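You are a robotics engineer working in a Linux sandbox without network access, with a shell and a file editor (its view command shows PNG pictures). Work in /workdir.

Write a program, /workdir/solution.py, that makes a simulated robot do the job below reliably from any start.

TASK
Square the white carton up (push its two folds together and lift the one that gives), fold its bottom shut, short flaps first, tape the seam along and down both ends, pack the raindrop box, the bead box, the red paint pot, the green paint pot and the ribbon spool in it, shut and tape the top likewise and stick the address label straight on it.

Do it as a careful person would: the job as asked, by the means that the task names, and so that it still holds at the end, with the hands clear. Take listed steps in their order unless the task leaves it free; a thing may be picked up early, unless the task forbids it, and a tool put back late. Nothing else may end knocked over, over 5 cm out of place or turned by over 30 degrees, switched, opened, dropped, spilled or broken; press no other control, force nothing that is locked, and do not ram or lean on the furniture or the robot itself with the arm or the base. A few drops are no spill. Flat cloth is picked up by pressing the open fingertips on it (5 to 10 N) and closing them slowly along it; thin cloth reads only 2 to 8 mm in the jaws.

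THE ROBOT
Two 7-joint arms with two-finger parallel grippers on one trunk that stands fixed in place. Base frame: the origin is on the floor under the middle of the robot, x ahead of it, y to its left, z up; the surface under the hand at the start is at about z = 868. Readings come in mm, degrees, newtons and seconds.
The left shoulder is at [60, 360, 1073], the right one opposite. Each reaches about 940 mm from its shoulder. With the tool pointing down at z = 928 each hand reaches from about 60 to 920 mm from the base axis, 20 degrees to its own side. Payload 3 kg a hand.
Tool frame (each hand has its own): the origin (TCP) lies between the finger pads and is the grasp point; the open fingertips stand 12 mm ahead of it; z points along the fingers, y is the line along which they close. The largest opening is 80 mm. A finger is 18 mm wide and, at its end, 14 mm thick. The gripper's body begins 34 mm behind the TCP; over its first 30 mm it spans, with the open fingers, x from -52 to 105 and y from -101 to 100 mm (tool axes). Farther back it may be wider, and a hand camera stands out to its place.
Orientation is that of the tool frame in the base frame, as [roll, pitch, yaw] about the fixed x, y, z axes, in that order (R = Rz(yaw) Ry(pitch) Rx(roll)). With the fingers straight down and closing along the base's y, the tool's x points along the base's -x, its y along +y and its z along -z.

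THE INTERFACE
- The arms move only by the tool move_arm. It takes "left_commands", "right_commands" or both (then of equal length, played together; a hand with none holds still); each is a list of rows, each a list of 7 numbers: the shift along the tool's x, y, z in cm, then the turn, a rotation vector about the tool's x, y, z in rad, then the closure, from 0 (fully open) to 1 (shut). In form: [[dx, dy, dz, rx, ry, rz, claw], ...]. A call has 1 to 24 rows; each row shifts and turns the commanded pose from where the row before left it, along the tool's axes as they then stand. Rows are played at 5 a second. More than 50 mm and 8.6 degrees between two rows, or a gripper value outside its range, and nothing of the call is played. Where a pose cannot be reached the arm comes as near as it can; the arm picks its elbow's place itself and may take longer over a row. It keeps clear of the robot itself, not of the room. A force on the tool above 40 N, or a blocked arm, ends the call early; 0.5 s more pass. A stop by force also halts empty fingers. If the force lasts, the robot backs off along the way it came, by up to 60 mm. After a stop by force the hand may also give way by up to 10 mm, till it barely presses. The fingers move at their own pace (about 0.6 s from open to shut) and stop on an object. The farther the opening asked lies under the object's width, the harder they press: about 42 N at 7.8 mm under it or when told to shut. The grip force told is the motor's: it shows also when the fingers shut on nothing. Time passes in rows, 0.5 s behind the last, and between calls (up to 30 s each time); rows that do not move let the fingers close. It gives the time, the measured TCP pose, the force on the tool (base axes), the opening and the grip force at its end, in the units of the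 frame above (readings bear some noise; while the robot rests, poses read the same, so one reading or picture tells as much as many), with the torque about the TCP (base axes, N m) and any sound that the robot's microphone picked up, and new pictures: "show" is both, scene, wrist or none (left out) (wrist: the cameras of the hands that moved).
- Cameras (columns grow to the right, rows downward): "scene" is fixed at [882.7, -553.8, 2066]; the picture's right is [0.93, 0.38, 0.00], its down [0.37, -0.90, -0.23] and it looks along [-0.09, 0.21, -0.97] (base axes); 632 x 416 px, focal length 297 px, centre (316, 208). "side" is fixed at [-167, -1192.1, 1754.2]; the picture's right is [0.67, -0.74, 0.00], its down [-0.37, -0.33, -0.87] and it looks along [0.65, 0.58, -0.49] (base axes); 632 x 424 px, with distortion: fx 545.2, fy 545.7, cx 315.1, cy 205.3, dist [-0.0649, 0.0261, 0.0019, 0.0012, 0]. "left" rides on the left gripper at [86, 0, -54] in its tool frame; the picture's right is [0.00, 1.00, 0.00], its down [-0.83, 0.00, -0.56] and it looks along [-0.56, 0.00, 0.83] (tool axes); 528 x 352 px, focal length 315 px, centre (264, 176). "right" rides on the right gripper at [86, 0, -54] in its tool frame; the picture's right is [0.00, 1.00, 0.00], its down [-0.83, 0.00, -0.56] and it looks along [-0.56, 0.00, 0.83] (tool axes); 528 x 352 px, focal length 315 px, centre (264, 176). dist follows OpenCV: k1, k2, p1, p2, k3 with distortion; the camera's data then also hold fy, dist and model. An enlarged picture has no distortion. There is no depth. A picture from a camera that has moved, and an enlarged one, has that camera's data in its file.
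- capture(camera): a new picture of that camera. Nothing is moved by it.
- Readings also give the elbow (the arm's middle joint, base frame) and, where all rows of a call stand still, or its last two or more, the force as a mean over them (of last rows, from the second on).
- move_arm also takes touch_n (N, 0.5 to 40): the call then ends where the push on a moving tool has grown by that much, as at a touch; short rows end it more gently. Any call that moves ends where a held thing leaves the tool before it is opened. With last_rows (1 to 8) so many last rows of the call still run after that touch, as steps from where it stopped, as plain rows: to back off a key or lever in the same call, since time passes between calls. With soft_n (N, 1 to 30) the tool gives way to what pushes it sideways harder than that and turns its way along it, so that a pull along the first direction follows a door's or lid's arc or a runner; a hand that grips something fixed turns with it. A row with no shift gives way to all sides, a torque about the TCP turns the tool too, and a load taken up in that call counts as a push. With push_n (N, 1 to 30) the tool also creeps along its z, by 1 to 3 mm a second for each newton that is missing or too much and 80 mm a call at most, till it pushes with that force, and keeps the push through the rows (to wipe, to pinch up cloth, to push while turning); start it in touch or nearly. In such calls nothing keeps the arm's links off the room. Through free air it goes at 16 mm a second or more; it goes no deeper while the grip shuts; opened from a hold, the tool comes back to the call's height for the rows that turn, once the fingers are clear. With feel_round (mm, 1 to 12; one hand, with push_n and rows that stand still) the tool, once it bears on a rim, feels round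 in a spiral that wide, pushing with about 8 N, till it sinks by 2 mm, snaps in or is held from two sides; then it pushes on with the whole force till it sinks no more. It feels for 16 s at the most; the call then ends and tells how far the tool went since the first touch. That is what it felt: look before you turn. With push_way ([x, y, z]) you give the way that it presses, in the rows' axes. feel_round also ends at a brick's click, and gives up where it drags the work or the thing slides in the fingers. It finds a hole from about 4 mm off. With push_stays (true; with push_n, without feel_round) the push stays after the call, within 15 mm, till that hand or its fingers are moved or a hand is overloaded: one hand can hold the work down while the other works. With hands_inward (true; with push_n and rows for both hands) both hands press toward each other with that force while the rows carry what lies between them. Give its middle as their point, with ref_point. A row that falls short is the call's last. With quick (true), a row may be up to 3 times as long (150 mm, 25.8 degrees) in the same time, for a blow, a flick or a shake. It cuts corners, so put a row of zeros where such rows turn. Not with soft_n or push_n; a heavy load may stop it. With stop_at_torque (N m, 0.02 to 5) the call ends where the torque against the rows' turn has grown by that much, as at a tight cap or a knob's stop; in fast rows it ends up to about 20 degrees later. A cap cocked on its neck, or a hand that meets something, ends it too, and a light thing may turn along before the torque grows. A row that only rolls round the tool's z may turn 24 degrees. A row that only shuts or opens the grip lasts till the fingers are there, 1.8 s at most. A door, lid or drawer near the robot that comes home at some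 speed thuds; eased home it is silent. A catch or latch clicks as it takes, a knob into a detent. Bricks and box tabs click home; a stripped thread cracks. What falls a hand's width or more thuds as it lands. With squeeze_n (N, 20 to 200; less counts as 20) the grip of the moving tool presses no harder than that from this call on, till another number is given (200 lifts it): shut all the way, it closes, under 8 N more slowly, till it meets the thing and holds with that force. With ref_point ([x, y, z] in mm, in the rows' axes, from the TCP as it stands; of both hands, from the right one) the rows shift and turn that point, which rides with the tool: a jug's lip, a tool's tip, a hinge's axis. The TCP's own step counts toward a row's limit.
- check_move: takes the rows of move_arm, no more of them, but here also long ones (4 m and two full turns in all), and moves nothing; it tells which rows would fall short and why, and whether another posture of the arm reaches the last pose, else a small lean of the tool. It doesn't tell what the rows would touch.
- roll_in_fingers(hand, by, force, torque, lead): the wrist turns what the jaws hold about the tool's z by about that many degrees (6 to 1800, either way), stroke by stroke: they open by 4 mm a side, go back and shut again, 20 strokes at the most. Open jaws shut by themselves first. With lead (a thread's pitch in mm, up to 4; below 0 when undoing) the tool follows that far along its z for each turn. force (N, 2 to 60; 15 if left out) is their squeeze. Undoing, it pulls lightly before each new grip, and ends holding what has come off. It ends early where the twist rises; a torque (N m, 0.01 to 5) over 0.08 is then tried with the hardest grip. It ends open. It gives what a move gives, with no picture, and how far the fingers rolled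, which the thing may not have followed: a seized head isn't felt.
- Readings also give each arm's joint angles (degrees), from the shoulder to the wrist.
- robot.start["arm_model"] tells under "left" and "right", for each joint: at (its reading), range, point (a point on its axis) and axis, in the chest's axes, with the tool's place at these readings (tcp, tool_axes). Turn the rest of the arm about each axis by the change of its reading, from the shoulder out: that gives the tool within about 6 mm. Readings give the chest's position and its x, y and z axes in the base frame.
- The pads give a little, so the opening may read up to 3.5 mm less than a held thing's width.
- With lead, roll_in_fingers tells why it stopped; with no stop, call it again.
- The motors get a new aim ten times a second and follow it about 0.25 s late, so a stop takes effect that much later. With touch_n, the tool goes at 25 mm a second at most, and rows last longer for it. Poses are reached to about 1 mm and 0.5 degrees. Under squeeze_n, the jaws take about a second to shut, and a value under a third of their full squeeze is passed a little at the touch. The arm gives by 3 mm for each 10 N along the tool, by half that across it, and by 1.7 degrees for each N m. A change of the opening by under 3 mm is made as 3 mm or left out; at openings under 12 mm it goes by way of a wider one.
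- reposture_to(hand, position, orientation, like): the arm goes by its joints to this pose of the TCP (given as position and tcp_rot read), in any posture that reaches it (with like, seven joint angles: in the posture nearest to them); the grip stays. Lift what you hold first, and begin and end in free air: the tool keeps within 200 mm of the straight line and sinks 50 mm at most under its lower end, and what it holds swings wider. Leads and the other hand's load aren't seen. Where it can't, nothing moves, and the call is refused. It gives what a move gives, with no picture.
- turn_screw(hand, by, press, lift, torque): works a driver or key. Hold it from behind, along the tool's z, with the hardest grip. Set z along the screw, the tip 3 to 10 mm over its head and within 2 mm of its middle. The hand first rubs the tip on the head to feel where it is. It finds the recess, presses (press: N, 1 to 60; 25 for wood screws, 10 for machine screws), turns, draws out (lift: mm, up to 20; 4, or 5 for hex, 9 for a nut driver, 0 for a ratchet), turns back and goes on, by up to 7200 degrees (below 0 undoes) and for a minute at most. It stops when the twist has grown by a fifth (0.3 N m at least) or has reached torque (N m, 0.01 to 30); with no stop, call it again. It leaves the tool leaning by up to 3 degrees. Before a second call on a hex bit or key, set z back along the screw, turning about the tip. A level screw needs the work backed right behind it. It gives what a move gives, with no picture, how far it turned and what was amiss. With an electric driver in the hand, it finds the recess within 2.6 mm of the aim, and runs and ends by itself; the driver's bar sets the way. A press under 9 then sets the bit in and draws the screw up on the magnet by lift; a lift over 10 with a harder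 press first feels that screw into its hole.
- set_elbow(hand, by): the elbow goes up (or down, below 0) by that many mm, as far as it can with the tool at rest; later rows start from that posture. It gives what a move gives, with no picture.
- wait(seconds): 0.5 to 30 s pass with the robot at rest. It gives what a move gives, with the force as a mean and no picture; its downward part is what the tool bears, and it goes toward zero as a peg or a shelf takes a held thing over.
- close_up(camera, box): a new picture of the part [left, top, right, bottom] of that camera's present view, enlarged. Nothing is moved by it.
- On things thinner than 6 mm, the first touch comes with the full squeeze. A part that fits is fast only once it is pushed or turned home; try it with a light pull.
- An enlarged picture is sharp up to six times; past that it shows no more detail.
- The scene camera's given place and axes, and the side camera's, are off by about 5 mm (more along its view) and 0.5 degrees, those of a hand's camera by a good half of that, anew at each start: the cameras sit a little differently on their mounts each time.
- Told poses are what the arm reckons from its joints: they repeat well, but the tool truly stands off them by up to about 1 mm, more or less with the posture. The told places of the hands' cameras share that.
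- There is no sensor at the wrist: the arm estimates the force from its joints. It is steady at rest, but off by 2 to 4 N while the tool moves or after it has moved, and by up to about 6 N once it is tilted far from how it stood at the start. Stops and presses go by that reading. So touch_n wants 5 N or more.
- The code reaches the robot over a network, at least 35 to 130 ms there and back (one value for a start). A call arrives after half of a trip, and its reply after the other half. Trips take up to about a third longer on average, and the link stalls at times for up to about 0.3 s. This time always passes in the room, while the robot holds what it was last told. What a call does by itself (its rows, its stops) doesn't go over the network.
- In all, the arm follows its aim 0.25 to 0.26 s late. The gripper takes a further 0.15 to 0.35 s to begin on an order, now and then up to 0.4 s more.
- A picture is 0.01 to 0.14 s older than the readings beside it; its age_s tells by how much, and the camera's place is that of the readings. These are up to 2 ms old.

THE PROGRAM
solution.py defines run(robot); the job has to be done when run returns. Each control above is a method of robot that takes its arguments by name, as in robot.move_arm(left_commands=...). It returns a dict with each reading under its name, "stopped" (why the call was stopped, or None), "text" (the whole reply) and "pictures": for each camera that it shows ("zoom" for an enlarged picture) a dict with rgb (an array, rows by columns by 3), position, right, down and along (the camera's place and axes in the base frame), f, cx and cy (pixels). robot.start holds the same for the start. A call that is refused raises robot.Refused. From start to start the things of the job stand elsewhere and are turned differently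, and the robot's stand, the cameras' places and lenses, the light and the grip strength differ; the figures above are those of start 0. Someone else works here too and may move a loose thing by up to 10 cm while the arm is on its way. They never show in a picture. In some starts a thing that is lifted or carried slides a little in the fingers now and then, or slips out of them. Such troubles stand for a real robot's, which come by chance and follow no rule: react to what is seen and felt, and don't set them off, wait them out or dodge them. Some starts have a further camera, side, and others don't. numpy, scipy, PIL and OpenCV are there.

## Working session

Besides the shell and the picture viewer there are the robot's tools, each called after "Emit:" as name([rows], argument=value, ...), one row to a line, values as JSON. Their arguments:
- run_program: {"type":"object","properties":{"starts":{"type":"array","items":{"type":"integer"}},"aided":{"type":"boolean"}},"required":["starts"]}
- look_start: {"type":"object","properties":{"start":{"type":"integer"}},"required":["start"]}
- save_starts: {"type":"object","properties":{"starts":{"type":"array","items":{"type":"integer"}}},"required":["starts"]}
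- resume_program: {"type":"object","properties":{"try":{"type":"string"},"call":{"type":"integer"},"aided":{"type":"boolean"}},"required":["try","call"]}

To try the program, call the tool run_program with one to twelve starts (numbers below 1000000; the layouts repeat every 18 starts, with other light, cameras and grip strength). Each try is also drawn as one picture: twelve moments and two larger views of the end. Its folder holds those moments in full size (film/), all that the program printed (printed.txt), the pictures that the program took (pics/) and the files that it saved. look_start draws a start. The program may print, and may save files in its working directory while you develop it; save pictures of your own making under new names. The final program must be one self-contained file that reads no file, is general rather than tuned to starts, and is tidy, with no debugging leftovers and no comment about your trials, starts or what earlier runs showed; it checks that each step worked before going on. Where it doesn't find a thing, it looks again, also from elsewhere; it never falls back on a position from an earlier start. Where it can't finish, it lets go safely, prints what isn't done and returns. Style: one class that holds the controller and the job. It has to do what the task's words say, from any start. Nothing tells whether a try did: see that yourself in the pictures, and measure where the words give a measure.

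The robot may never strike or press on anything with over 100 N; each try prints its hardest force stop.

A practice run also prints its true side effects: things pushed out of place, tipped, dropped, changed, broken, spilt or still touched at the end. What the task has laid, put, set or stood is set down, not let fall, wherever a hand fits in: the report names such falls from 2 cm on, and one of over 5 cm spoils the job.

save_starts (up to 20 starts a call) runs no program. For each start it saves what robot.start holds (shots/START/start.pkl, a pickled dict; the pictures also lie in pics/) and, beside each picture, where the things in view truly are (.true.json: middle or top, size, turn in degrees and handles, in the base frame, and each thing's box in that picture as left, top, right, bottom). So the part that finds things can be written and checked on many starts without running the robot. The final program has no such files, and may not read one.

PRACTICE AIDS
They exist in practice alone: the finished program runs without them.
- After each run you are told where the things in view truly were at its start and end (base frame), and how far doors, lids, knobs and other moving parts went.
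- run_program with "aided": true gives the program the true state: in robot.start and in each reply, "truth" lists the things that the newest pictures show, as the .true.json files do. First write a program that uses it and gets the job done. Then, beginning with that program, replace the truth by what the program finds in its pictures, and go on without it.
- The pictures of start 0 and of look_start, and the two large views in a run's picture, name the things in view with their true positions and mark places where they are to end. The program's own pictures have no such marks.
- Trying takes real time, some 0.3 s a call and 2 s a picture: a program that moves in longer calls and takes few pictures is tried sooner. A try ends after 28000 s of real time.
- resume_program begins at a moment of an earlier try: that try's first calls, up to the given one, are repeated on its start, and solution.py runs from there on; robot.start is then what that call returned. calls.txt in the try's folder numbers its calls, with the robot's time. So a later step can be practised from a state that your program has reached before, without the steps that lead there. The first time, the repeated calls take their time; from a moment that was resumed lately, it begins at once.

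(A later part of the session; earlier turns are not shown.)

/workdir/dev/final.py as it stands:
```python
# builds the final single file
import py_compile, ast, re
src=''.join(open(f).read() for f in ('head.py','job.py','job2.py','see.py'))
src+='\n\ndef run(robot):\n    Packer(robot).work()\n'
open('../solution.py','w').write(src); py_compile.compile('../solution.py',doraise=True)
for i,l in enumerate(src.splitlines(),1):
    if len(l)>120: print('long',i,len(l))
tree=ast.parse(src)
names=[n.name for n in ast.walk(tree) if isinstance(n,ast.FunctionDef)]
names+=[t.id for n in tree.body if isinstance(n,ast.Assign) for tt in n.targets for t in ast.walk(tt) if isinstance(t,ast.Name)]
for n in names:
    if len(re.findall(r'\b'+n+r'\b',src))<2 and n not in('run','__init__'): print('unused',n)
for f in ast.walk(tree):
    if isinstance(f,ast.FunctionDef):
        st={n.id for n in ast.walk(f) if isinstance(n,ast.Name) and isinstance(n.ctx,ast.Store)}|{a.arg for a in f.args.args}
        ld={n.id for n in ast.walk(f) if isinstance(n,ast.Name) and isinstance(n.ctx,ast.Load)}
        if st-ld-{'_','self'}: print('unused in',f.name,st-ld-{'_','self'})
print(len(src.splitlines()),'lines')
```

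```bash
cd /workdir/dev; python3 final.py; cp ../solution.py bak/solution_130.py; mkdir -p bak/s130; cp head.py job.py job2.py see.py bak/s130/
```

```text
1718 lines
```

Emit:
run_program(starts=[11016,11017,11018,11019,11020,11021,11022,11023,11024,11025,11026,11027])

```text
start 11016: the program ran to its end; ended at 1676 s after 1069 calls; force stops 0; side effects: none; picture: runs/130_start11016/film.png
truly, at the start (base frame, mm): white carton middle [710.0, -180.0, 870.0], turned -90.0 degrees; raindrop box middle [727.0, -8.0, 884.0], turned -114.0 degrees; white carton inside top [670.0, -180.0, 971.0], turned -90.0 degrees; bead box middle [681.0, 227.0, 885.0], turned -100.0 degrees; red paint pot middle [606.0, 247.0, 890.0], turned -168.0 degrees; green paint pot middle [767.0, 183.0, 890.0], turned 91.0 degrees; ribbon spool middle [631.0, -23.0, 881.0], turned -124.0 degrees; address label middle [858.0, 50.0, 943.0], turned -90.0 degrees; white carton left bottom flap middle [618.0, -165.0, 877.0], turned to 0.0 degrees (shut 90.0, open 0.0); white carton front bottom flap middle [614.0, -180.0, 870.0], turned to 0.0 degrees (shut 90.0, open 0.0); white carton back bottom flap middle [614.0, -380.0, 881.0], turned to 0.0 degrees (shut 90.0, open 0.0); white carton right bottom flap middle [617.0, -395.0, 873.0], turned to -0.0 degrees (shut 90.0, open 0.0); white carton left wall middle [710.0, -165.0, 877.0], turned to 2.0 degrees (shut 90.0, open 0.0); white carton back wall middle [710.0, -380.0, 881.0], turned to 178.0 degrees (shut 90.0, open 0.0); white carton right wall middle [710.0, -395.0, 873.0], turned to 2.0 degrees (shut 90.0, open 0.0); white carton left top flap middle [802.0, -165.0, 877.0], turned to 0.0 degrees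 (shut 90.0, open 0.0)
truly, at the end (base frame, mm): white carton middle [626.0, -30.0, 915.0], turned 7.0 degrees; raindrop box middle [651.0, -188.0, 891.0], turned 7.0 degrees; white carton inside top [639.0, -131.0, 876.0], turned 7.0 degrees; bead box middle [635.0, -59.0, 893.0], turned 97.0 degrees; red paint pot middle [668.0, -117.0, 898.0], turned -75.0 degrees; green paint pot middle [616.0, -124.0, 898.0], turned -116.0 degrees; ribbon spool middle [649.0, -172.0, 920.0], turned -136.0 degrees; address label middle [636.0, -79.0, 963.0], turned -83.0 degrees
truly, parts that move: white carton left bottom flap turns from 90 (shut) to 0 (open) degrees: 0 at the start, 0 to 107.8 on the way, 89.8 at the end; white carton front bottom flap turns from 90 (shut) to 0 (open) degrees: 0 at the start, -24 to 90.2 on the way, 90 at the end; white carton back bottom flap turns from 90 (shut) to 0 (open) degrees: 0 at the start, -23.8 to 90.2 on the way, 90 at the end; white carton right bottom flap turns from 90 (shut) to 0 (open) degrees: -0 at the start, -0 to 107.1 on the way, 89.8 at the end; white carton left wall turns from 90 (shut) to 0 (open) degrees: 2 at the start, 2 to 105.2 on the way, 88.5 at the end; white carton back wall turns from 90 (shut) to 0 (open) degrees: 178 at the start, 74.8 to 178 on the way, 91.5 at the end; white carton right wall turns from 90 (shut) to 0 (open) degrees: 2 at the start, 2 to 105.2 on the way, 88.5 at the end; white carton left top flap turns from 90 (shut) to 0 (open) degrees: 0 at the start, 0 to 103.2 on the way, 89.8 at the end
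The carton is packed, taped and labelled.

start 11017: the program ran to its end; ended at 1479 s after 925 calls; force stops 0; side effects: none; picture: runs/130_start11017/film.png
truly, at the start (base frame, mm): white carton middle [610.0, -237.0, 870.0], turned -89.0 degrees; raindrop box middle [635.0, 225.0, 884.0], turned -89.0 degrees; white carton inside top [571.0, -238.0, 971.0], turned -89.0 degrees; bead box middle [565.0, 88.0, 885.0], turned 86.0 degrees; red paint pot middle [813.0, -143.0, 890.0], turned -177.0 degrees; green paint pot middle [663.0, 37.0, 890.0], turned 67.0 degrees; ribbon spool middle [628.0, -52.0, 881.0], turned -79.0 degrees; address label middle [765.0, 21.0, 943.0], turned -98.0 degrees; white carton back bottom flap middle [518.0, -439.0, 881.0], turned to 0.0 degrees (shut 90.0, open 0.0); white carton left bottom flap middle [518.0, -224.0, 877.0], turned to 0.0 degrees (shut 90.0, open 0.0); white carton front bottom flap middle [514.0, -239.0, 870.0], turned to 0.0 degrees (shut 90.0, open 0.0); white carton right bottom flap middle [522.0, -454.0, 873.0], turned to -0.0 degrees (shut 90.0, open 0.0); white carton back wall middle [615.0, -437.0, 881.0], turned to 178.0 degrees (shut 90.0, open 0.0); white carton left wall middle [610.0, -222.0, 877.0], turned to 2.0 degrees (shut 90.0, open 0.0); label feeder middle [787.0, 18.0, 905.0], turned -98.0 degrees; white carton back top flap middle [711.0, -435.0, 881.0], turned to 0.0 degrees (shut 90.0, open 0.0)
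truly, at the end (base frame, mm): white carton middle [537.0, -95.0, 915.0], turned 14.0 degrees; raindrop box middle [576.0, -246.0, 891.0], turned -166.0 degrees; white carton inside top [561.0, -194.0, 876.0], turned 14.0 degrees; bead box middle [546.0, -123.0, 893.0], turned -76.0 degrees; red paint pot middle [587.0, -176.0, 898.0], turned -77.0 degrees; green paint pot middle [535.0, -188.0, 898.0], turned 46.0 degrees; ribbon spool middle [573.0, -232.0, 920.0], turned -114.0 degrees; address label middle [544.0, -147.0, 963.0], turned -76.0 degrees; white carton left top flap middle [499.0, -207.0, 957.0], turned to 89.8 degrees (shut 90.0, open 0.0); white carton back top flap middle [579.0, -242.0, 961.0], turned to 89.7 degrees (shut 90.0, open 0.0); white carton left wall middle [450.0, -221.0, 915.0], turned to 88.2 degrees (shut 90.0, open 0.0); white carton back wall middle [591.0, -291.0, 915.0], turned to 91.8 degrees (shut 90.0, open 0.0); open cardboard box middle [717.0, 528.0, 988.0], turned -87.0 degrees; red tape gun middle [609.0, -624.0, 897.0], turned 13.0 degrees
truly, parts that move: white carton back bottom flap turns from 90 (shut) to 0 (open) degrees: 0 at the start, -24.4 to 90.2 on the way, 90 at the end; white carton left bottom flap turns from 90 (shut) to 0 (open) degrees: 0 at the start, 0 to 107.7 on the way, 89.8 at the end; white carton front bottom flap turns from 90 (shut) to 0 (open) degrees: 0 at the start, -22.9 to 90.2 on the way, 90 at the end; white carton right bottom flap turns from 90 (shut) to 0 (open) degrees: -0 at the start, -0.7 to 105.6 on the way, 89.8 at the end; white carton back wall turns from 90 (shut) to 0 (open) degrees: 178 at the start, 75.3 to 178 on the way, 91.8 at the end; white carton left wall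 turns from 90 (shut) to 0 (open) degrees: 2 at the start, 2 to 104.7 on the way, 88.2 at the end; white carton back top flap turns from 90 (shut) to 0 (open) degrees: 0 at the start, -17.6 to 90.2 on the way, 89.7 at the end; white carton left top flap turns from 90 (shut) to 0 (open) degrees: 0 at the start, 0 to 103.2 on the way, 89.8 at the end
The carton is packed, taped and labelled.

start 11018: the program ran to its end; ended at 1451 s after 936 calls; force stops 0; side effects: none; picture: runs/130_start11018/film.png
truly, at the start (base frame, mm): white carton middle [663.0, -235.0, 870.0], turned -99.0 degrees; raindrop box middle [642.0, -40.0, 884.0], turned 88.0 degrees; white carton inside top [624.0, -229.0, 971.0], turned -99.0 degrees; bead box middle [606.0, 193.0, 885.0], turned 162.0 degrees; red paint pot middle [527.0, -31.0, 890.0], turned -79.0 degrees; green paint pot middle [500.0, 74.0, 890.0], turned 126.0 degrees; ribbon spool middle [609.0, 54.0, 881.0], turned 167.0 degrees; address label middle [763.0, 29.0, 943.0], turned -57.0 degrees; white carton back bottom flap middle [536.0, -417.0, 881.0], turned to 0.0 degrees (shut 90.0, open 0.0); white carton left bottom flap middle [574.0, -205.0, 877.0], turned to 0.0 degrees (shut 90.0, open 0.0); white carton front bottom flap middle [568.0, -220.0, 870.0], turned to 0.0 degrees (shut 90.0, open 0.0); white carton right bottom flap middle [537.0, -432.0, 873.0], turned to -0.0 degrees (shut 90.0, open 0.0); white carton back wall middle [631.0, -432.0, 881.0], turned to 178.0 degrees (shut 90.0, open 0.0); white carton left wall middle [665.0, -220.0, 877.0], turned to 2.0 degrees (shut 90.0, open 0.0); white carton right wall middle [628.0, -448.0, 873.0], turned to 2.0 degrees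 (shut 90.0, open 0.0); label feeder middle [782.0, 41.0, 905.0], turned -57.0 degrees
truly, at the end (base frame, mm): white carton middle [521.0, -149.0, 915.0], turned 14.0 degrees; raindrop box middle [558.0, -302.0, 891.0], turned 14.0 degrees; white carton inside top [544.0, -248.0, 876.0], turned 14.0 degrees; bead box middle [528.0, -179.0, 893.0], turned -76.0 degrees; red paint pot middle [568.0, -233.0, 898.0], turned -19.0 degrees; green paint pot middle [516.0, -244.0, 898.0], turned -85.0 degrees; ribbon spool middle [555.0, -287.0, 920.0], turned 91.0 degrees; address label middle [526.0, -199.0, 963.0], turned -77.0 degrees; white carton left top flap middle [481.0, -263.0, 957.0], turned to 89.8 degrees (shut 90.0, open 0.0); white carton back top flap middle [558.0, -297.0, 961.0], turned to 89.7 degrees (shut 90.0, open 0.0); white carton left wall middle [432.0, -275.0, 915.0], turned to 89.5 degrees (shut 90.0, open 0.0); white carton back wall middle [570.0, -346.0, 915.0], turned to 90.5 degrees (shut 90.0, open 0.0); white carton front top flap middle [532.0, -198.0, 961.0], turned to 90.0 degrees (shut 90.0, open 0.0); open cardboard box middle [717.0, 528.0, 988.0], turned -87.0 degrees; white carton left bottom flap middle [481.0, -263.0, 873.0], turned to 89.8 degrees (shut 90.0, open 0.0); white carton right top flap middle [610.0, -232.0, 957.0], turned to 89.8 degrees (shut 90.0, open 0.0)
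truly, parts that move: white carton back bottom flap turns from 90 (shut) to 0 (open) degrees: 0 at the start, -23.3 to 90.2 on the way, 90 at the end; white carton left bottom flap turns from 90 (shut) to 0 (open) degrees: 0 at the start, 0 to 107.4 on the way, 89.8 at the end; white carton front bottom flap turns from 90 (shut) to 0 (open) degrees: 0 at the start, -23 to 90.2 on the way, 90 at the end; white carton right bottom flap turns from 90 (shut) to 0 (open) degrees: -0 at the start, -0.4 to 107.3 on the way, 89.8 at the end; white carton back wall turns from 90 (shut) to 0 (open) degrees: 178 at the start, 76.1 to 178 on the way, 90.5 at the end; white carton left wall turns from 90 (shut) to 0 (open) degrees: 2 at the start, 2 to 103.9 on the way, 89.5 at the end; white carton right wall turns from 90 (shut) to 0 (open) degrees: 2 at the start, 2 to 103.9 on the way, 89.5 at the end; third bench drawer slides from 0 (shut) to 360 (open) mm: 0 at the start, 0 to 0 on the way, 0 at the end
The carton is packed, taped and labelled.

start 11019: the program ran to its end; ended at 1508 s after 947 calls; force stops 0; side effects: none; picture: runs/130_start11019/film.png
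truly, at the start (base frame, mm): white carton middle [610.0, -245.0, 870.0], turned -93.0 degrees; raindrop box middle [646.0, -61.0, 884.0], turned -24.0 degrees; white carton inside top [571.0, -243.0, 971.0], turned -93.0 degrees; bead box middle [727.0, 41.0, 885.0], turned -145.0 degrees; red paint pot middle [523.0, -15.0, 890.0], turned -58.0 degrees; green paint pot middle [520.0, 229.0, 890.0], turned -169.0 degrees; ribbon spool middle [517.0, 145.0, 881.0], turned -143.0 degrees; address label middle [816.0, -88.0, 943.0], turned -86.0 degrees; white carton left bottom flap middle [519.0, -225.0, 877.0], turned to 0.0 degrees (shut 90.0, open 0.0); white carton front bottom flap middle [514.0, -240.0, 870.0], turned to 0.0 degrees (shut 90.0, open 0.0); white carton back bottom flap middle [504.0, -440.0, 881.0], turned to 0.0 degrees (shut 90.0, open 0.0); white carton left wall middle [611.0, -230.0, 877.0], turned to 2.0 degrees (shut 90.0, open 0.0); white carton right bottom flap middle [507.0, -455.0, 873.0], turned to -0.0 degrees (shut 90.0, open 0.0); white carton back wall middle [600.0, -445.0, 881.0], turned to 178.0 degrees (shut 90.0, open 0.0); white carton right wall middle [599.0, -460.0, 873.0], turned to 2.0 degrees (shut 90.0, open 0.0); white carton left top flap middle [703.0, -235.0, 877.0], turned to 0.0 degrees (shut 90.0, open 0.0)
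truly, at the end (base frame, mm): white carton middle [509.0, -167.0, 915.0], turned 12.0 degrees; raindrop box middle [544.0, -322.0, 891.0], turned -167.0 degrees; white carton inside top [530.0, -267.0, 876.0], turned 12.0 degrees; bead box middle [517.0, -195.0, 893.0], turned 103.0 degrees; red paint pot middle [555.0, -248.0, 898.0], turned 70.0 degrees; green paint pot middle [501.0, -260.0, 898.0], turned -19.0 degrees; ribbon spool middle [540.0, -305.0, 920.0], turned 140.0 degrees; address label middle [520.0, -217.0, 963.0], turned -78.0 degrees; white carton left top flap middle [467.0, -280.0, 957.0], turned to 89.8 degrees (shut 90.0, open 0.0); white carton back top flap middle [544.0, -316.0, 961.0], turned to 89.7 degrees (shut 90.0, open 0.0); white carton left wall middle [417.0, -291.0, 915.0], turned to 89.1 degrees (shut 90.0, open 0.0); white carton back wall middle [555.0, -366.0, 915.0], turned to 90.9 degrees (shut 90.0, open 0.0); white carton front top flap middle [519.0, -217.0, 961.0], turned to 90.0 degrees (shut 90.0, open 0.0); white carton right top flap middle [596.0, -253.0, 957.0], turned to 89.8 degrees (shut 90.0, open 0.0); white carton left bottom flap middle [467.0, -280.0, 873.0], turned to 89.8 degrees (shut 90.0, open 0.0); open cardboard box middle [717.0, 528.0, 988.0], turned -87.0 degrees
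truly, parts that move: white carton left bottom flap turns from 90 (shut) to 0 (open) degrees: 0 at the start, 0 to 107.3 on the way, 89.8 at the end; white carton front bottom flap turns from 90 (shut) to 0 (open) degrees: 0 at the start, -23.3 to 90.2 on the way, 90 at the end; white carton back bottom flap turns from 90 (shut) to 0 (open) degrees: 0 at the start, -23.9 to 90.2 on the way, 90 at the end; white carton left wall turns from 90 (shut) to 0 (open) degrees: 2 at the start, 2 to 104.3 on the way, 89.1 at the end; white carton right bottom flap turns from 90 (shut) to 0 (open) degrees: -0 at the start, -0.9 to 106.3 on the way, 89.8 at the end; white carton back wall turns from 90 (shut) to 0 (open) degrees: 178 at the start, 75.7 to 178 on the way, 90.9 at the end; white carton right wall turns from 90 (shut) to 0 (open) degrees: 2 at the start, 2 to 104.3 on the way, 89.1 at the end; white carton left top flap turns from 90 (shut) to 0 (open) degrees: 0 at the start, 0 to 103.2 on the way, 89.8 at the end
The carton is packed, taped and labelled.

start 11020: the program ran to its end; ended at 1512 s after 963 calls; force stops 0; side effects: none; picture: runs/130_start11020/film.png
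truly, at the start (base frame, mm): white carton middle [543.0, -219.0, 870.0], turned -70.0 degrees; raindrop box middle [488.0, 1.0, 884.0], turned 112.0 degrees; white carton inside top [506.0, -233.0, 971.0], turned -70.0 degrees; bead box middle [730.0, 78.0, 885.0], turned -44.0 degrees; red paint pot middle [597.0, -11.0, 890.0], turned 131.0 degrees; green paint pot middle [773.0, -174.0, 890.0], turned -84.0 degrees; ribbon spool middle [619.0, 100.0, 881.0], turned -98.0 degrees; address label middle [754.0, -50.0, 943.0], turned -90.0 degrees; white carton back bottom flap middle [523.0, -440.0, 881.0], turned to 0.0 degrees (shut 90.0, open 0.0); white carton back wall middle [613.0, -407.0, 881.0], turned to 178.0 degrees (shut 90.0, open 0.0); label feeder middle [777.0, -50.0, 905.0], turned -90.0 degrees; white carton back top flap middle [704.0, -373.0, 881.0], turned to 0.0 degrees (shut 90.0, open 0.0); white carton left bottom flap middle [452.0, -237.0, 877.0], turned to 0.0 degrees (shut 90.0, open 0.0); white carton front bottom flap middle [453.0, -253.0, 870.0], turned to 0.0 degrees (shut 90.0, open 0.0); white carton left wall middle [538.0, -205.0, 877.0], turned to 2.0 degrees (shut 90.0, open 0.0); white carton left top flap middle [625.0, -173.0, 877.0], turned to 0.0 degrees (shut 90.0, open 0.0)
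truly, at the end (base frame, mm): white carton middle [529.0, -145.0, 915.0], turned 13.0 degrees; raindrop box middle [564.0, -300.0, 891.0], turned -168.0 degrees; white carton inside top [551.0, -245.0, 876.0], turned 13.0 degrees; bead box middle [536.0, -175.0, 893.0], turned 103.0 degrees; red paint pot middle [575.0, -230.0, 898.0], turned -81.0 degrees; green paint pot middle [523.0, -241.0, 898.0], turned 134.0 degrees; ribbon spool middle [560.0, -286.0, 920.0], turned -175.0 degrees; address label middle [541.0, -195.0, 963.0], turned -77.0 degrees; white carton left top flap middle [487.0, -259.0, 957.0], turned to 89.8 degrees (shut 90.0, open 0.0); white carton back top flap middle [563.0, -295.0, 961.0], turned to 89.7 degrees (shut 90.0, open 0.0); white carton left wall middle [437.0, -270.0, 915.0], turned to 89.9 degrees (shut 90.0, open 0.0); white carton back wall middle [574.0, -344.0, 915.0], turned to 90.1 degrees (shut 90.0, open 0.0); white carton front top flap middle [540.0, -195.0, 961.0], turned to 90.0 degrees (shut 90.0, open 0.0); open cardboard box middle [717.0, 478.0, 988.0], turned -87.0 degrees; white carton left bottom flap middle [487.0, -259.0, 873.0], turned to 89.8 degrees (shut 90.0, open 0.0); white carton right top flap middle [616.0, -231.0, 957.0], turned to 89.8 degrees (shut 90.0, open 0.0)
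truly, parts that move: white carton back bottom flap turns from 90 (shut) to 0 (open) degrees: 0 at the start, -24.4 to 90.2 on the way, 90 at the end; white carton back wall turns from 90 (shut) to 0 (open) degrees: 178 at the start, 74.7 to 178 on the way, 90.1 at the end; white carton back top flap turns from 90 (shut) to 0 (open) degrees: 0 at the start, -17.3 to 90.2 on the way, 89.7 at the end; white carton left bottom flap turns from 90 (shut) to 0 (open) degrees: 0 at the start, 0 to 107.8 on the way, 89.8 at the end; white carton front bottom flap turns from 90 (shut) to 0 (open) degrees: 0 at the start, -23.6 to 90.2 on the way, 90 at the end; white carton left wall turns from 90 (shut) to 0 (open) degrees: 2 at the start, 2 to 105.3 on the way, 89.9 at the end; white carton left top flap turns from 90 (shut) to 0 (open) degrees: 0 at the start, 0 to 103.2 on the way, 89.8 at the end; white carton front top flap turns from 90 (shut) to 0 (open) degrees: 0 at the start, -17.1 to 90.2 on the way, 90 at the end
The carton is packed, taped and labelled.

start 11021: the program ran to its end; ended at 1425 s after 893 calls; force stops 0; side effects: none; picture: runs/130_start11021/film.png
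truly, at the start (base frame, mm): raindrop box middle [563.0, -57.0, 884.0], turned 42.0 degrees; white carton inside top [518.0, -239.0, 971.0], turned -89.0 degrees; bead box middle [551.0, 173.0, 885.0], turned 36.0 degrees; red paint pot middle [422.0, -64.0, 890.0], turned -17.0 degrees; green paint pot middle [499.0, 43.0, 890.0], turned 160.0 degrees; ribbon spool middle [631.0, 45.0, 881.0], turned 176.0 degrees; address label middle [730.0, 12.0, 943.0], turned -106.0 degrees; white carton back wall middle [563.0, -438.0, 881.0], turned to 178.0 degrees (shut 90.0, open 0.0); white carton right wall middle [563.0, -454.0, 873.0], turned to 2.0 degrees (shut 90.0, open 0.0); white carton back bottom flap middle [466.0, -441.0, 881.0], turned to 0.0 degrees (shut 90.0, open 0.0); white carton back top flap middle [659.0, -436.0, 881.0], turned to 0.0 degrees (shut 90.0, open 0.0); white carton right bottom flap middle [471.0, -456.0, 873.0], turned to -0.0 degrees (shut 90.0, open 0.0); open cardboard box middle [667.0, 528.0, 988.0], turned -87.0 degrees; white carton left wall middle [557.0, -223.0, 877.0], turned to 2.0 degrees (shut 90.0, open 0.0); white carton front bottom flap middle [461.0, -241.0, 870.0], turned to 0.0 degrees (shut 90.0, open 0.0); white carton left bottom flap middle [465.0, -226.0, 877.0], turned to 0.0 degrees (shut 90.0, open 0.0)
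truly, at the end (base frame, mm): white carton middle [518.0, -102.0, 915.0], turned 15.0 degrees; raindrop box middle [559.0, -255.0, 891.0], turned 14.0 degrees; white carton inside top [544.0, -200.0, 876.0], turned 15.0 degrees; bead box middle [527.0, -129.0, 893.0], turned 104.0 degrees; red paint pot middle [568.0, -182.0, 898.0], turned 64.0 degrees; green paint pot middle [517.0, -194.0, 898.0], turned -48.0 degrees; ribbon spool middle [556.0, -240.0, 920.0], turned 118.0 degrees; address label middle [532.0, -152.0, 963.0], turned -76.0 degrees; open cardboard box middle [667.0, 528.0, 988.0], turned -87.0 degrees; white carton left top flap middle [480.0, -217.0, 957.0], turned to 89.8 degrees (shut 90.0, open 0.0); white carton back top flap middle [557.0, -250.0, 961.0], turned to 89.9 degrees (shut 90.0, open 0.0); white carton left wall middle [431.0, -230.0, 915.0], turned to 89.8 degrees (shut 90.0, open 0.0); white carton back wall middle [570.0, -299.0, 915.0], turned to 90.2 degrees (shut 90.0, open 0.0); red tape gun middle [570.0, -629.0, 897.0], turned 14.0 degrees
truly, parts that move: white carton back wall turns from 90 (shut) to 0 (open) degrees: 178 at the start, 75.8 to 178 on the way, 90.2 at the end; white carton right wall turns from 90 (shut) to 0 (open) degrees: 2 at the start, 2 to 104.2 on the way, 89.8 at the end; white carton back bottom flap turns from 90 (shut) to 0 (open) degrees: 0 at the start, -23.5 to 90.2 on the way, 90 at the end; white carton back top flap turns from 90 (shut) to 0 (open) degrees: 0 at the start, -16.6 to 90.2 on the way, 89.9 at the end; white carton right bottom flap turns from 90 (shut) to 0 (open) degrees: -0 at the start, -0.8 to 105.8 on the way, 89.8 at the end; white carton left wall turns from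 90 (shut) to 0 (open) degrees: 2 at the start, 2 to 104.2 on the way, 89.8 at the end; white carton front bottom flap turns from 90 (shut) to 0 (open) degrees: 0 at the start, -23 to 90.2 on the way, 90 at the end; white carton left bottom flap turns from 90 (shut) to 0 (open) degrees: 0 at the start, 0 to 106.9 on the way, 89.8 at the end
Setback: the controller broke the call off; the robot may have moved
Not done: stick the label on

start 11022: the program ran to its end; ended at 1360 s after 913 calls; force stops 0; side effects: none; picture: runs/130_start11022/film.png
truly, at the start (base frame, mm): white carton middle [501.0, -162.0, 870.0], turned -83.0 degrees; raindrop box middle [562.0, 49.0, 884.0], turned 16.0 degrees; white carton inside top [462.0, -167.0, 971.0], turned -83.0 degrees; bead box middle [624.0, 167.0, 885.0], turned 13.0 degrees; red paint pot middle [436.0, 92.0, 890.0], turned -82.0 degrees; green paint pot middle [586.0, 300.0, 890.0], turned -89.0 degrees; ribbon spool middle [449.0, 185.0, 881.0], turned 75.0 degrees; address label middle [749.0, 120.0, 943.0], turned -64.0 degrees; white carton left wall middle [500.0, -147.0, 877.0], turned to 2.0 degrees (shut 90.0, open 0.0); white carton left bottom flap middle [408.0, -158.0, 877.0], turned to 0.0 degrees (shut 90.0, open 0.0); white carton front bottom flap middle [406.0, -174.0, 870.0], turned to 0.0 degrees (shut 90.0, open 0.0); white carton left top flap middle [591.0, -136.0, 877.0], turned to 0.0 degrees (shut 90.0, open 0.0); white carton front top flap middle [597.0, -150.0, 870.0], turned to 0.0 degrees (shut 90.0, open 0.0); white carton back wall middle [525.0, -360.0, 881.0], turned to 178.0 degrees (shut 90.0, open 0.0); white carton back bottom flap middle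 [430.0, -372.0, 881.0], turned to 0.0 degrees (shut 90.0, open 0.0); white carton right wall middle [527.0, -376.0, 873.0], turned to 2.0 degrees (shut 90.0, open 0.0)
truly, at the end (base frame, mm): white carton middle [533.0, -43.0, 915.0], turned 16.0 degrees; raindrop box middle [579.0, -198.0, 891.0], turned 16.0 degrees; white carton inside top [562.0, -141.0, 876.0], turned 16.0 degrees; red paint pot middle [584.0, -124.0, 898.0], turned -19.0 degrees; green paint pot middle [533.0, -138.0, 898.0], turned 92.0 degrees; ribbon spool middle [575.0, -182.0, 920.0], turned 1.0 degrees; address label middle [547.0, -95.0, 963.0], turned -74.0 degrees; red tape gun middle [559.0, -548.0, 897.0], turned 8.0 degrees; open cardboard box middle [667.0, 628.0, 988.0], turned -87.0 degrees; white carton left top flap middle [499.0, -160.0, 957.0], turned to 89.8 degrees (shut 90.0, open 0.0); white carton back top flap middle [577.0, -190.0, 961.0], turned to 89.8 degrees (shut 90.0, open 0.0); white carton left wall middle [450.0, -174.0, 915.0], turned to 89.9 degrees (shut 90.0, open 0.0)
truly, parts that move: white carton left wall turns from 90 (shut) to 0 (open) degrees: 2 at the start, 2 to 104.4 on the way, 89.9 at the end; white carton left bottom flap turns from 90 (shut) to 0 (open) degrees: 0 at the start, 0 to 107.7 on the way, 89.8 at the end; white carton front bottom flap turns from 90 (shut) to 0 (open) degrees: 0 at the start, -23.9 to 90.2 on the way, 90 at the end; white carton left top flap turns from 90 (shut) to 0 (open) degrees: 0 at the start, 0 to 103.2 on the way, 89.8 at the end; white carton front top flap turns from 90 (shut) to 0 (open) degrees: 0 at the start, -16.8 to 90.2 on the way, 90 at the end; white carton back wall turns from 90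 (shut) to 0 (open) degrees: 178 at the start, 75.6 to 178 on the way, 90.1 at the end; white carton back bottom flap turns from 90 (shut) to 0 (open) degrees: 0 at the start, -24 to 90.2 on the way, 90 at the end; white carton right wall turns from 90 (shut) to 0 (open) degrees: 2 at the start, 2 to 104.4 on the way, 89.9 at the end
The carton is packed, taped and labelled.

start 11023: the program ran to its end; ended at 1487 s after 948 calls; force stops 0; side effects: none; picture: runs/130_start11023/film.png
truly, at the start (base frame, mm): white carton middle [660.0, -130.0, 870.0], turned -90.0 degrees; raindrop box middle [650.0, 55.0, 884.0], turned -87.0 degrees; white carton inside top [620.0, -130.0, 971.0], turned -90.0 degrees; bead box middle [719.0, 172.0, 885.0], turned 91.0 degrees; red paint pot middle [608.0, 285.0, 890.0], turned 53.0 degrees; green paint pot middle [545.0, 125.0, 890.0], turned -90.0 degrees; ribbon spool middle [645.0, 167.0, 881.0], turned -178.0 degrees; address label middle [808.0, 100.0, 943.0], turned -90.0 degrees; white carton back bottom flap middle [564.0, -330.0, 881.0], turned to 0.0 degrees (shut 90.0, open 0.0); white carton left bottom flap middle [568.0, -115.0, 877.0], turned to 0.0 degrees (shut 90.0, open 0.0); white carton right bottom flap middle [567.0, -345.0, 873.0], turned to -0.0 degrees (shut 90.0, open 0.0); white carton front bottom flap middle [564.0, -130.0, 870.0], turned to 0.0 degrees (shut 90.0, open 0.0); white carton back wall middle [660.0, -330.0, 881.0], turned to 178.0 degrees (shut 90.0, open 0.0); white carton left wall middle [660.0, -115.0, 877.0], turned to 2.0 degrees (shut 90.0, open 0.0); white carton right wall middle [660.0, -345.0, 873.0], turned to 2.0 degrees (shut 90.0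, open 0.0); white carton back top flap middle [756.0, -330.0, 881.0], turned to 0.0 degrees (shut 90.0, open 0.0)
truly, at the end (base frame, mm): white carton middle [603.0, -27.0, 915.0], turned 11.0 degrees; raindrop box middle [631.0, -182.0, 891.0], turned -170.0 degrees; white carton inside top [622.0, -127.0, 876.0], turned 11.0 degrees; bead box middle [608.0, -57.0, 893.0], turned -80.0 degrees; red paint pot middle [645.0, -111.0, 898.0], turned 108.0 degrees; green paint pot middle [595.0, -120.0, 898.0], turned 55.0 degrees; address label middle [612.0, -79.0, 963.0], turned -80.0 degrees
truly, parts that move: white carton back bottom flap turns from 90 (shut) to 0 (open) degrees: 0 at the start, -22.4 to 90.2 on the way, 90 at the end; white carton left bottom flap turns from 90 (shut) to 0 (open) degrees: 0 at the start, -0.8 to 107.5 on the way, 89.8 at the end; white carton right bottom flap turns from 90 (shut) to 0 (open) degrees: -0 at the start, -1.1 to 105.3 on the way, 89.8 at the end; white carton front bottom flap turns from 90 (shut) to 0 (open) degrees: 0 at the start, -22.6 to 90.2 on the way, 90 at the end; white carton back wall turns from 90 (shut) to 0 (open) degrees: 178 at the start, 82.2 to 178 on the way, 90.2 at the end; white carton left wall turns from 90 (shut) to 0 (open) degrees: 2 at the start, 2 to 97.8 on the way, 89.8 at the end; white carton right wall turns from 90 (shut) to 0 (open) degrees: 2 at the start, 2 to 97.8 on the way, 89.8 at the end; white carton back top flap turns from 90 (shut) to 0 (open) degrees: 0 at the start, -17.1 to 90.2 on the way, 89.7 at the end
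The carton is packed, taped and labelled.

start 11024: the program ran to its end; ended at 1467 s after 942 calls; force stops 0; side effects: none; picture: runs/130_start11024/film.png
truly, at the start (base frame, mm): white carton middle [560.0, -280.0, 870.0], turned -90.0 degrees; raindrop box middle [450.0, 10.0, 884.0], turned -150.0 degrees; white carton inside top [520.0, -280.0, 971.0], turned -90.0 degrees; bead box middle [606.0, -15.0, 885.0], turned -148.0 degrees; red paint pot middle [426.0, 121.0, 890.0], turned 10.0 degrees; green paint pot middle [607.0, 82.0, 890.0], turned 20.0 degrees; ribbon spool middle [508.0, 117.0, 881.0], turned 32.0 degrees; address label middle [708.0, -50.0, 943.0], turned -90.0 degrees; white carton left wall middle [560.0, -265.0, 877.0], turned to 2.0 degrees (shut 90.0, open 0.0); white carton left top flap middle [652.0, -265.0, 877.0], turned to 0.0 degrees (shut 90.0, open 0.0); white carton front top flap middle [656.0, -280.0, 870.0], turned to 0.0 degrees (shut 90.0, open 0.0); white carton back wall middle [560.0, -480.0, 881.0], turned to 178.0 degrees (shut 90.0, open 0.0); white carton left bottom flap middle [468.0, -265.0, 877.0], turned to 0.0 degrees (shut 90.0, open 0.0); white carton front bottom flap middle [464.0, -280.0, 870.0], turned to 0.0 degrees (shut 90.0, open 0.0); white carton back top flap middle [656.0, -480.0, 881.0], turned to 0.0 degrees (shut 90.0, open 0.0); white carton back bottom flap middle [464.0, -480.0, 881.0], turned to 0.0 degrees (shut 90.0, open 0.0)
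truly, at the end (base frame, mm): white carton middle [505.0, -164.0, 915.0], turned 14.0 degrees; raindrop box middle [544.0, -317.0, 891.0], turned 14.0 degrees; white carton inside top [529.0, -263.0, 876.0], turned 14.0 degrees; bead box middle [513.0, -192.0, 893.0], turned -76.0 degrees; red paint pot middle [553.0, -246.0, 898.0], turned 69.0 degrees; green paint pot middle [503.0, -259.0, 898.0], turned 168.0 degrees; ribbon spool middle [540.0, -303.0, 920.0], turned -44.0 degrees; address label middle [518.0, -213.0, 963.0], turned -76.0 degrees; white carton left top flap middle [465.0, -278.0, 957.0], turned to 89.8 degrees (shut 90.0, open 0.0); white carton back top flap middle [543.0, -313.0, 961.0], turned to 89.7 degrees (shut 90.0, open 0.0); white carton left wall middle [416.0, -291.0, 915.0], turned to 89.2 degrees (shut 90.0, open 0.0); white carton back wall middle [555.0, -362.0, 915.0], turned to 90.8 degrees (shut 90.0, open 0.0); open cardboard box middle [667.0, 478.0, 988.0], turned -87.0 degrees; white carton front top flap middle [517.0, -214.0, 961.0], turned to 90.0 degrees (shut 90.0, open 0.0); white carton right top flap middle [594.0, -248.0, 957.0], turned to 89.8 degrees (shut 90.0, open 0.0); white carton left bottom flap middle [465.0, -278.0, 873.0], turned to 89.8 degrees (shut 90.0, open 0.0)
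truly, parts that move: white carton left wall turns from 90 (shut) to 0 (open) degrees: 2 at the start, 2 to 103.1 on the way, 89.2 at the end; white carton left top flap turns from 90 (shut) to 0 (open) degrees: 0 at the start, 0 to 103.2 on the way, 89.8 at the end; white carton front top flap turns from 90 (shut) to 0 (open) degrees: 0 at the start, -17.2 to 90.2 on the way, 90 at the end; white carton back wall turns from 90 (shut) to 0 (open) degrees: 178 at the start, 76.9 to 178 on the way, 90.8 at the end; white carton left bottom flap turns from 90 (shut) to 0 (open) degrees: 0 at the start, -0.5 to 107.3 on the way, 89.8 at the end; white carton front bottom flap turns from 90 (shut) to 0 (open) degrees: 0 at the start, -21.6 to 90.2 on the way, 90 at the end; white carton back top flap turns from 90 (shut) to 0 (open) degrees: 0 at the start, -17 to 90.2 on the way, 89.7 at the end; white carton back bottom flap turns from 90 (shut) to 0 (open) degrees: 0 at the start, -23 to 90.2 on the way, 90 at the end
The carton is packed, taped and labelled.

start 11025: the program ran to its end; ended at 1414 s after 937 calls; force stops 0; side effects: none; picture: runs/130_start11025/film.png
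truly, at the start (base frame, mm): white carton middle [725.0, -197.0, 870.0], turned -104.0 degrees; raindrop box middle [730.0, 9.0, 884.0], turned 17.0 degrees; white carton inside top [687.0, -187.0, 971.0], turned -104.0 degrees; bead box middle [701.0, 164.0, 885.0], turned -5.0 degrees; red paint pot middle [647.0, 241.0, 890.0], turned 9.0 degrees; green paint pot middle [520.0, 59.0, 890.0], turned 46.0 degrees; ribbon spool middle [606.0, 117.0, 881.0], turned -147.0 degrees; address label middle [871.0, -29.0, 943.0], turned -88.0 degrees; white carton back bottom flap middle [582.0, -366.0, 881.0], turned to 0.0 degrees (shut 90.0, open 0.0); white carton right bottom flap middle [582.0, -382.0, 873.0], turned to -0.0 degrees (shut 90.0, open 0.0); white carton front bottom flap middle [632.0, -173.0, 870.0], turned to 0.0 degrees (shut 90.0, open 0.0); white carton left bottom flap middle [640.0, -159.0, 877.0], turned to 0.0 degrees (shut 90.0, open 0.0); white carton back wall middle [676.0, -390.0, 881.0], turned to 178.0 degrees (shut 90.0, open 0.0); white carton right wall middle [672.0, -405.0, 873.0], turned to 2.0 degrees (shut 90.0, open 0.0); white carton left wall middle [729.0, -182.0, 877.0], turned to 2.0 degrees (shut 90.0, open 0.0)
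truly, at the end (base frame, mm): white carton middle [574.0, -105.0, 915.0], turned 10.0 degrees; raindrop box middle [602.0, -260.0, 891.0], turned 10.0 degrees; white carton inside top [590.0, -205.0, 876.0], turned 10.0 degrees; bead box middle [581.0, -131.0, 893.0], turned 99.0 degrees; green paint pot middle [564.0, -198.0, 898.0], turned -100.0 degrees; address label middle [581.0, -154.0, 963.0], turned -80.0 degrees; white carton left top flap middle [527.0, -214.0, 957.0], turned to 89.8 degrees (shut 90.0, open 0.0); white carton back top flap middle [604.0, -255.0, 961.0], turned to 89.7 degrees (shut 90.0, open 0.0); white carton left wall middle [478.0, -224.0, 915.0], turned to 88.6 degrees (shut 90.0, open 0.0); white carton back wall middle [612.0, -305.0, 915.0], turned to 91.4 degrees (shut 90.0, open 0.0)
truly, parts that move: white carton back bottom flap turns from 90 (shut) to 0 (open) degrees: 0 at the start, -24.2 to 90.2 on the way, 90 at the end; white carton right bottom flap turns from 90 (shut) to 0 (open) degrees: -0 at the start, -0 to 106.6 on the way, 89.8 at the end; white carton front bottom flap turns from 90 (shut) to 0 (open) degrees: 0 at the start, -23.6 to 90.2 on the way, 90 at the end; white carton left bottom flap turns from 90 (shut) to 0 (open) degrees: 0 at the start, 0 to 107.5 on the way, 89.8 at the end; white carton back wall turns from 90 (shut) to 0 (open) degrees: 178 at the start, 74.9 to 178 on the way, 91.4 at the end; white carton right wall turns from 90 (shut) to 0 (open) degrees: 2 at the start, 2 to 105.1 on the way, 88.6 at the end; white carton left wall turns from 90 (shut) to 0 (open) degrees: 2 at the start, 2 to 105.1 on the way, 88.6 at the end; third bench drawer slides from 0 (shut) to 360 (open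) mm: 0 at the start, 0 to 0 on the way, 0 at the end
The carton is packed, taped and labelled.

start 11026: the program ran to its end; ended at 1604 s after 1007 calls; force stops 0; side effects: none; picture: runs/130_start11026/film.png
truly, at the start (base frame, mm): white carton middle [648.0, -262.0, 870.0], turned -92.0 degrees; raindrop box middle [709.0, -88.0, 884.0], turned 175.0 degrees; white carton inside top [608.0, -260.0, 971.0], turned -92.0 degrees; bead box middle [573.0, 106.0, 885.0], turned -63.0 degrees; red paint pot middle [564.0, -9.0, 890.0], turned -129.0 degrees; green paint pot middle [482.0, 127.0, 890.0], turned 12.0 degrees; ribbon spool middle [481.0, -61.0, 881.0], turned 162.0 degrees; address label middle [753.0, 78.0, 943.0], turned -62.0 degrees; white carton back bottom flap middle [544.0, -458.0, 881.0], turned to 0.0 degrees (shut 90.0, open 0.0); white carton left bottom flap middle [556.0, -243.0, 877.0], turned to 0.0 degrees (shut 90.0, open 0.0); white carton front bottom flap middle [552.0, -258.0, 870.0], turned to 0.0 degrees (shut 90.0, open 0.0); white carton right bottom flap middle [547.0, -473.0, 873.0], turned to -0.0 degrees (shut 90.0, open 0.0); white carton back wall middle [640.0, -461.0, 881.0], turned to 178.0 degrees (shut 90.0, open 0.0); white carton left wall middle [649.0, -247.0, 877.0], turned to 2.0 degrees (shut 90.0, open 0.0); white carton back top flap middle [737.0, -465.0, 881.0], turned to 0.0 degrees (shut 90.0, open 0.0); white carton left top flap middle [741.0, -250.0, 877.0], turned to 0.0 degrees (shut 90.0, open 0.0)
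truly, at the end (base frame, mm): white carton middle [549.0, -90.0, 915.0], turned 12.0 degrees; raindrop box middle [583.0, -244.0, 891.0], turned 12.0 degrees; white carton inside top [570.0, -190.0, 876.0], turned 12.0 degrees; bead box middle [556.0, -117.0, 893.0], turned 102.0 degrees; red paint pot middle [595.0, -173.0, 898.0], turned 167.0 degrees; green paint pot middle [544.0, -183.0, 898.0], turned 160.0 degrees; ribbon spool middle [580.0, -228.0, 920.0], turned -146.0 degrees; address label middle [559.0, -140.0, 963.0], turned -77.0 degrees; white carton left top flap middle [506.0, -203.0, 957.0], turned to 89.8 degrees (shut 90.0, open 0.0); white carton back top flap middle [583.0, -239.0, 961.0], turned to 89.7 degrees (shut 90.0, open 0.0); white carton left wall middle [457.0, -215.0, 915.0], turned to 89.6 degrees (shut 90.0, open 0.0); white carton back wall middle [594.0, -289.0, 915.0], turned to 90.4 degrees (shut 90.0, open 0.0); open cardboard box middle [717.0, 528.0, 988.0], turned -87.0 degrees
truly, parts that move: white carton back bottom flap turns from 90 (shut) to 0 (open) degrees: 0 at the start, -24.1 to 90.2 on the way, 90 at the end; white carton left bottom flap turns from 90 (shut) to 0 (open) degrees: 0 at the start, 0 to 107.2 on the way, 89.8 at the end; white carton front bottom flap turns from 90 (shut) to 0 (open) degrees: 0 at the start, -23.8 to 90.2 on the way, 90 at the end; white carton right bottom flap turns from 90 (shut) to 0 (open) degrees: -0 at the start, -0 to 108.6 on the way, 89.8 at the end; white carton back wall turns from 90 (shut) to 0 (open) degrees: 178 at the start, 74.9 to 178 on the way, 90.4 at the end; white carton left wall turns from 90 (shut) to 0 (open) degrees: 2 at the start, 2 to 105.1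 on the way, 89.6 at the end; white carton back top flap turns from 90 (shut) to 0 (open) degrees: 0 at the start, -17.2 to 90.2 on the way, 89.7 at the end; white carton left top flap turns from 90 (shut) to 0 (open) degrees: 0 at the start, 0 to 103.2 on the way, 89.8 at the end
The carton is packed, taped and labelled.

start 11027: the program ran to its end; ended at 1409 s after 930 calls; force stops 0; side effects: none; picture: runs/130_start11027/film.png
truly, at the start (base frame, mm): white carton middle [660.0, -130.0, 870.0], turned -90.0 degrees; raindrop box middle [707.0, 53.0, 884.0], turned -52.0 degrees; white carton inside top [620.0, -130.0, 971.0], turned -90.0 degrees; bead box middle [682.0, 155.0, 885.0], turned -31.0 degrees; red paint pot middle [522.0, 42.0, 890.0], turned -37.0 degrees; green paint pot middle [527.0, 277.0, 890.0], turned 173.0 degrees; ribbon spool middle [711.0, 240.0, 881.0], turned -138.0 degrees; address label middle [808.0, 100.0, 943.0], turned -90.0 degrees; white carton back wall middle [660.0, -330.0, 881.0], turned to 178.0 degrees (shut 90.0, open 0.0); white carton back bottom flap middle [564.0, -330.0, 881.0], turned to 0.0 degrees (shut 90.0, open 0.0); white carton right wall middle [660.0, -345.0, 873.0], turned to 2.0 degrees (shut 90.0, open 0.0); white carton right bottom flap middle [568.0, -345.0, 873.0], turned to -0.0 degrees (shut 90.0, open 0.0); white carton back top flap middle [756.0, -330.0, 881.0], turned to 0.0 degrees (shut 90.0, open 0.0); white carton right top flap middle [752.0, -345.0, 873.0], turned to -0.0 degrees (shut 90.0, open 0.0); label feeder middle [831.0, 100.0, 905.0], turned -90.0 degrees; white carton left wall middle [660.0, -115.0, 877.0], turned to 2.0 degrees (shut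 90.0, open 0.0)
truly, at the end (base frame, mm): white carton middle [605.0, -26.0, 915.0], turned 10.0 degrees; raindrop box middle [631.0, -179.0, 891.0], turned -170.0 degrees; white carton inside top [622.0, -127.0, 876.0], turned 10.0 degrees; bead box middle [610.0, -52.0, 893.0], turned -80.0 degrees; red paint pot middle [645.0, -109.0, 898.0], turned 17.0 degrees; green paint pot middle [595.0, -117.0, 898.0], turned -43.0 degrees; ribbon spool middle [629.0, -162.0, 920.0], turned 142.0 degrees; address label middle [611.0, -76.0, 963.0], turned -80.0 degrees
truly, parts that move: white carton back wall turns from 90 (shut) to 0 (open) degrees: 178 at the start, 75.4 to 178 on the way, 90.1 at the end; white carton back bottom flap turns from 90 (shut) to 0 (open) degrees: 0 at the start, -24.4 to 90.2 on the way, 90 at the end; white carton right wall turns from 90 (shut) to 0 (open) degrees: 2 at the start, 2 to 104.6 on the way, 89.9 at the end; white carton right bottom flap turns from 90 (shut) to 0 (open) degrees: -0 at the start, -0 to 107.6 on the way, 89.8 at the end; white carton back top flap turns from 90 (shut) to 0 (open) degrees: 0 at the start, -16.7 to 90.2 on the way, 89.7 at the end; white carton right top flap turns from 90 (shut) to 0 (open) degrees: -0 at the start, -0 to 103.2 on the way, 89.8 at the end; white carton left wall turns from 90 (shut) to 0 (open) degrees: 2 at the start, 2 to 104.6 on the way, 89.9 at the end; white carton left bottom flap turns from 90 (shut) to 0 (open) degrees: 0 at the start, 0 to 107.1 on the way, 89.8 at the end
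The carton is packed, taped and labelled.
```

```bash
cd /workdir/runs/130_start11021; tail -45 calls.txt; cat printed.txt; ls; tail -45 ../130_start11020/calls.txt | awk '{printf "%s %s %s; ", $1,$2,$4}'
```

```text
848 1324.7 s move_arm
849 1326.7 s move_arm
850 1329.1 s move_arm
851 1330.1 s move_arm
852 1331.9 s move_arm
853 1333.8 s move_arm
854 1337.0 s move_arm
855 1342.7 s reposture_to
856 1346.4 s move_arm
857 1346.5 s capture
858 1346.6 s capture
859 1349.6 s move_arm
860 1355.3 s move_arm
861 1356.9 s move_arm
862 1357.0 s capture
863 1358.9 s move_arm
864 1364.3 s move_arm
865 1365.5 s move_arm
866 1367.7 s move_arm
867 1367.8 s capture
868 1369.2 s move_arm
869 1370.8 s move_arm
870 1374.4 s move_arm
871 1374.5 s capture
872 1377.5 s move_arm
873 1380.0 s move_arm
874 1385.3 s move_arm
875 1389.3 s move_arm
876 1390.9 s move_arm
877 1391.0 s capture
878 1392.9 s move_arm
879 1398.3 s move_arm
880 1399.1 s move_arm
881 1399.9 s move_arm
882 1400.8 s move_arm
883 1401.6 s move_arm
884 1402.4 s move_arm
885 1403.2 s move_arm
886 1405.5 s move_arm
887 1408.0 s move_arm
888 1414.6 s move_arm
889 1416.7 s move_arm
890 1418.5 s move_arm
891 1421.7 s move_arm
892 1424.7 s reposture_to
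Setback: the controller broke the call off; the robot may have moved
Not done: stick the label on
calls.txt
film
film.png
pics
printed.txt
solution.py
919 1438.2 move_arm; 920 1438.9 move_arm; 921 1439.7 move_arm; 922 1440.4 move_arm; 923 1441.2 move_arm; 924 1443.3 move_arm; 925 1445.7 move_arm; 926 1449.8 move_arm; 927 1451.2 move_arm; 928 1452.9 move_arm; 929 1453.6 move_arm; 930 1454.4 move_arm; 931 1455.1 move_arm; 932 1455.9 move_arm; 933 1456.6 move_arm; 934 1457.3 move_arm; 935 1458.1 move_arm; 936 1460.9 move_arm; 937 1463.8 move_arm; 938 1466.8 move_arm; 939 1469.7 move_arm; 940 1472.7 move_arm; 941 1474.4 move_arm; 942 1475.4 move_arm; 943 1476.1 move_arm; 944 1476.9 move_arm; 945 1477.6 move_arm; 946 1478.4 move_arm; 947 1479.2 move_arm; 948 1479.9 move_arm; 949 1480.7 move_arm; 950 1481.4 move_arm; 951 1484.2 move_arm; 952 1487.1 move_arm; 953 1490.1 move_arm; 954 1493.0 move_arm; 955 1496.0 move_arm; 956 1497.7 move_arm; 957 1499.5 move_arm; 958 1503.4 move_arm; 959 1504.7 reposture_to; 960 1508.5 move_arm; 961 1508.5 capture; 962 1508.6 capture; 963 1511.7 move_arm; 
```

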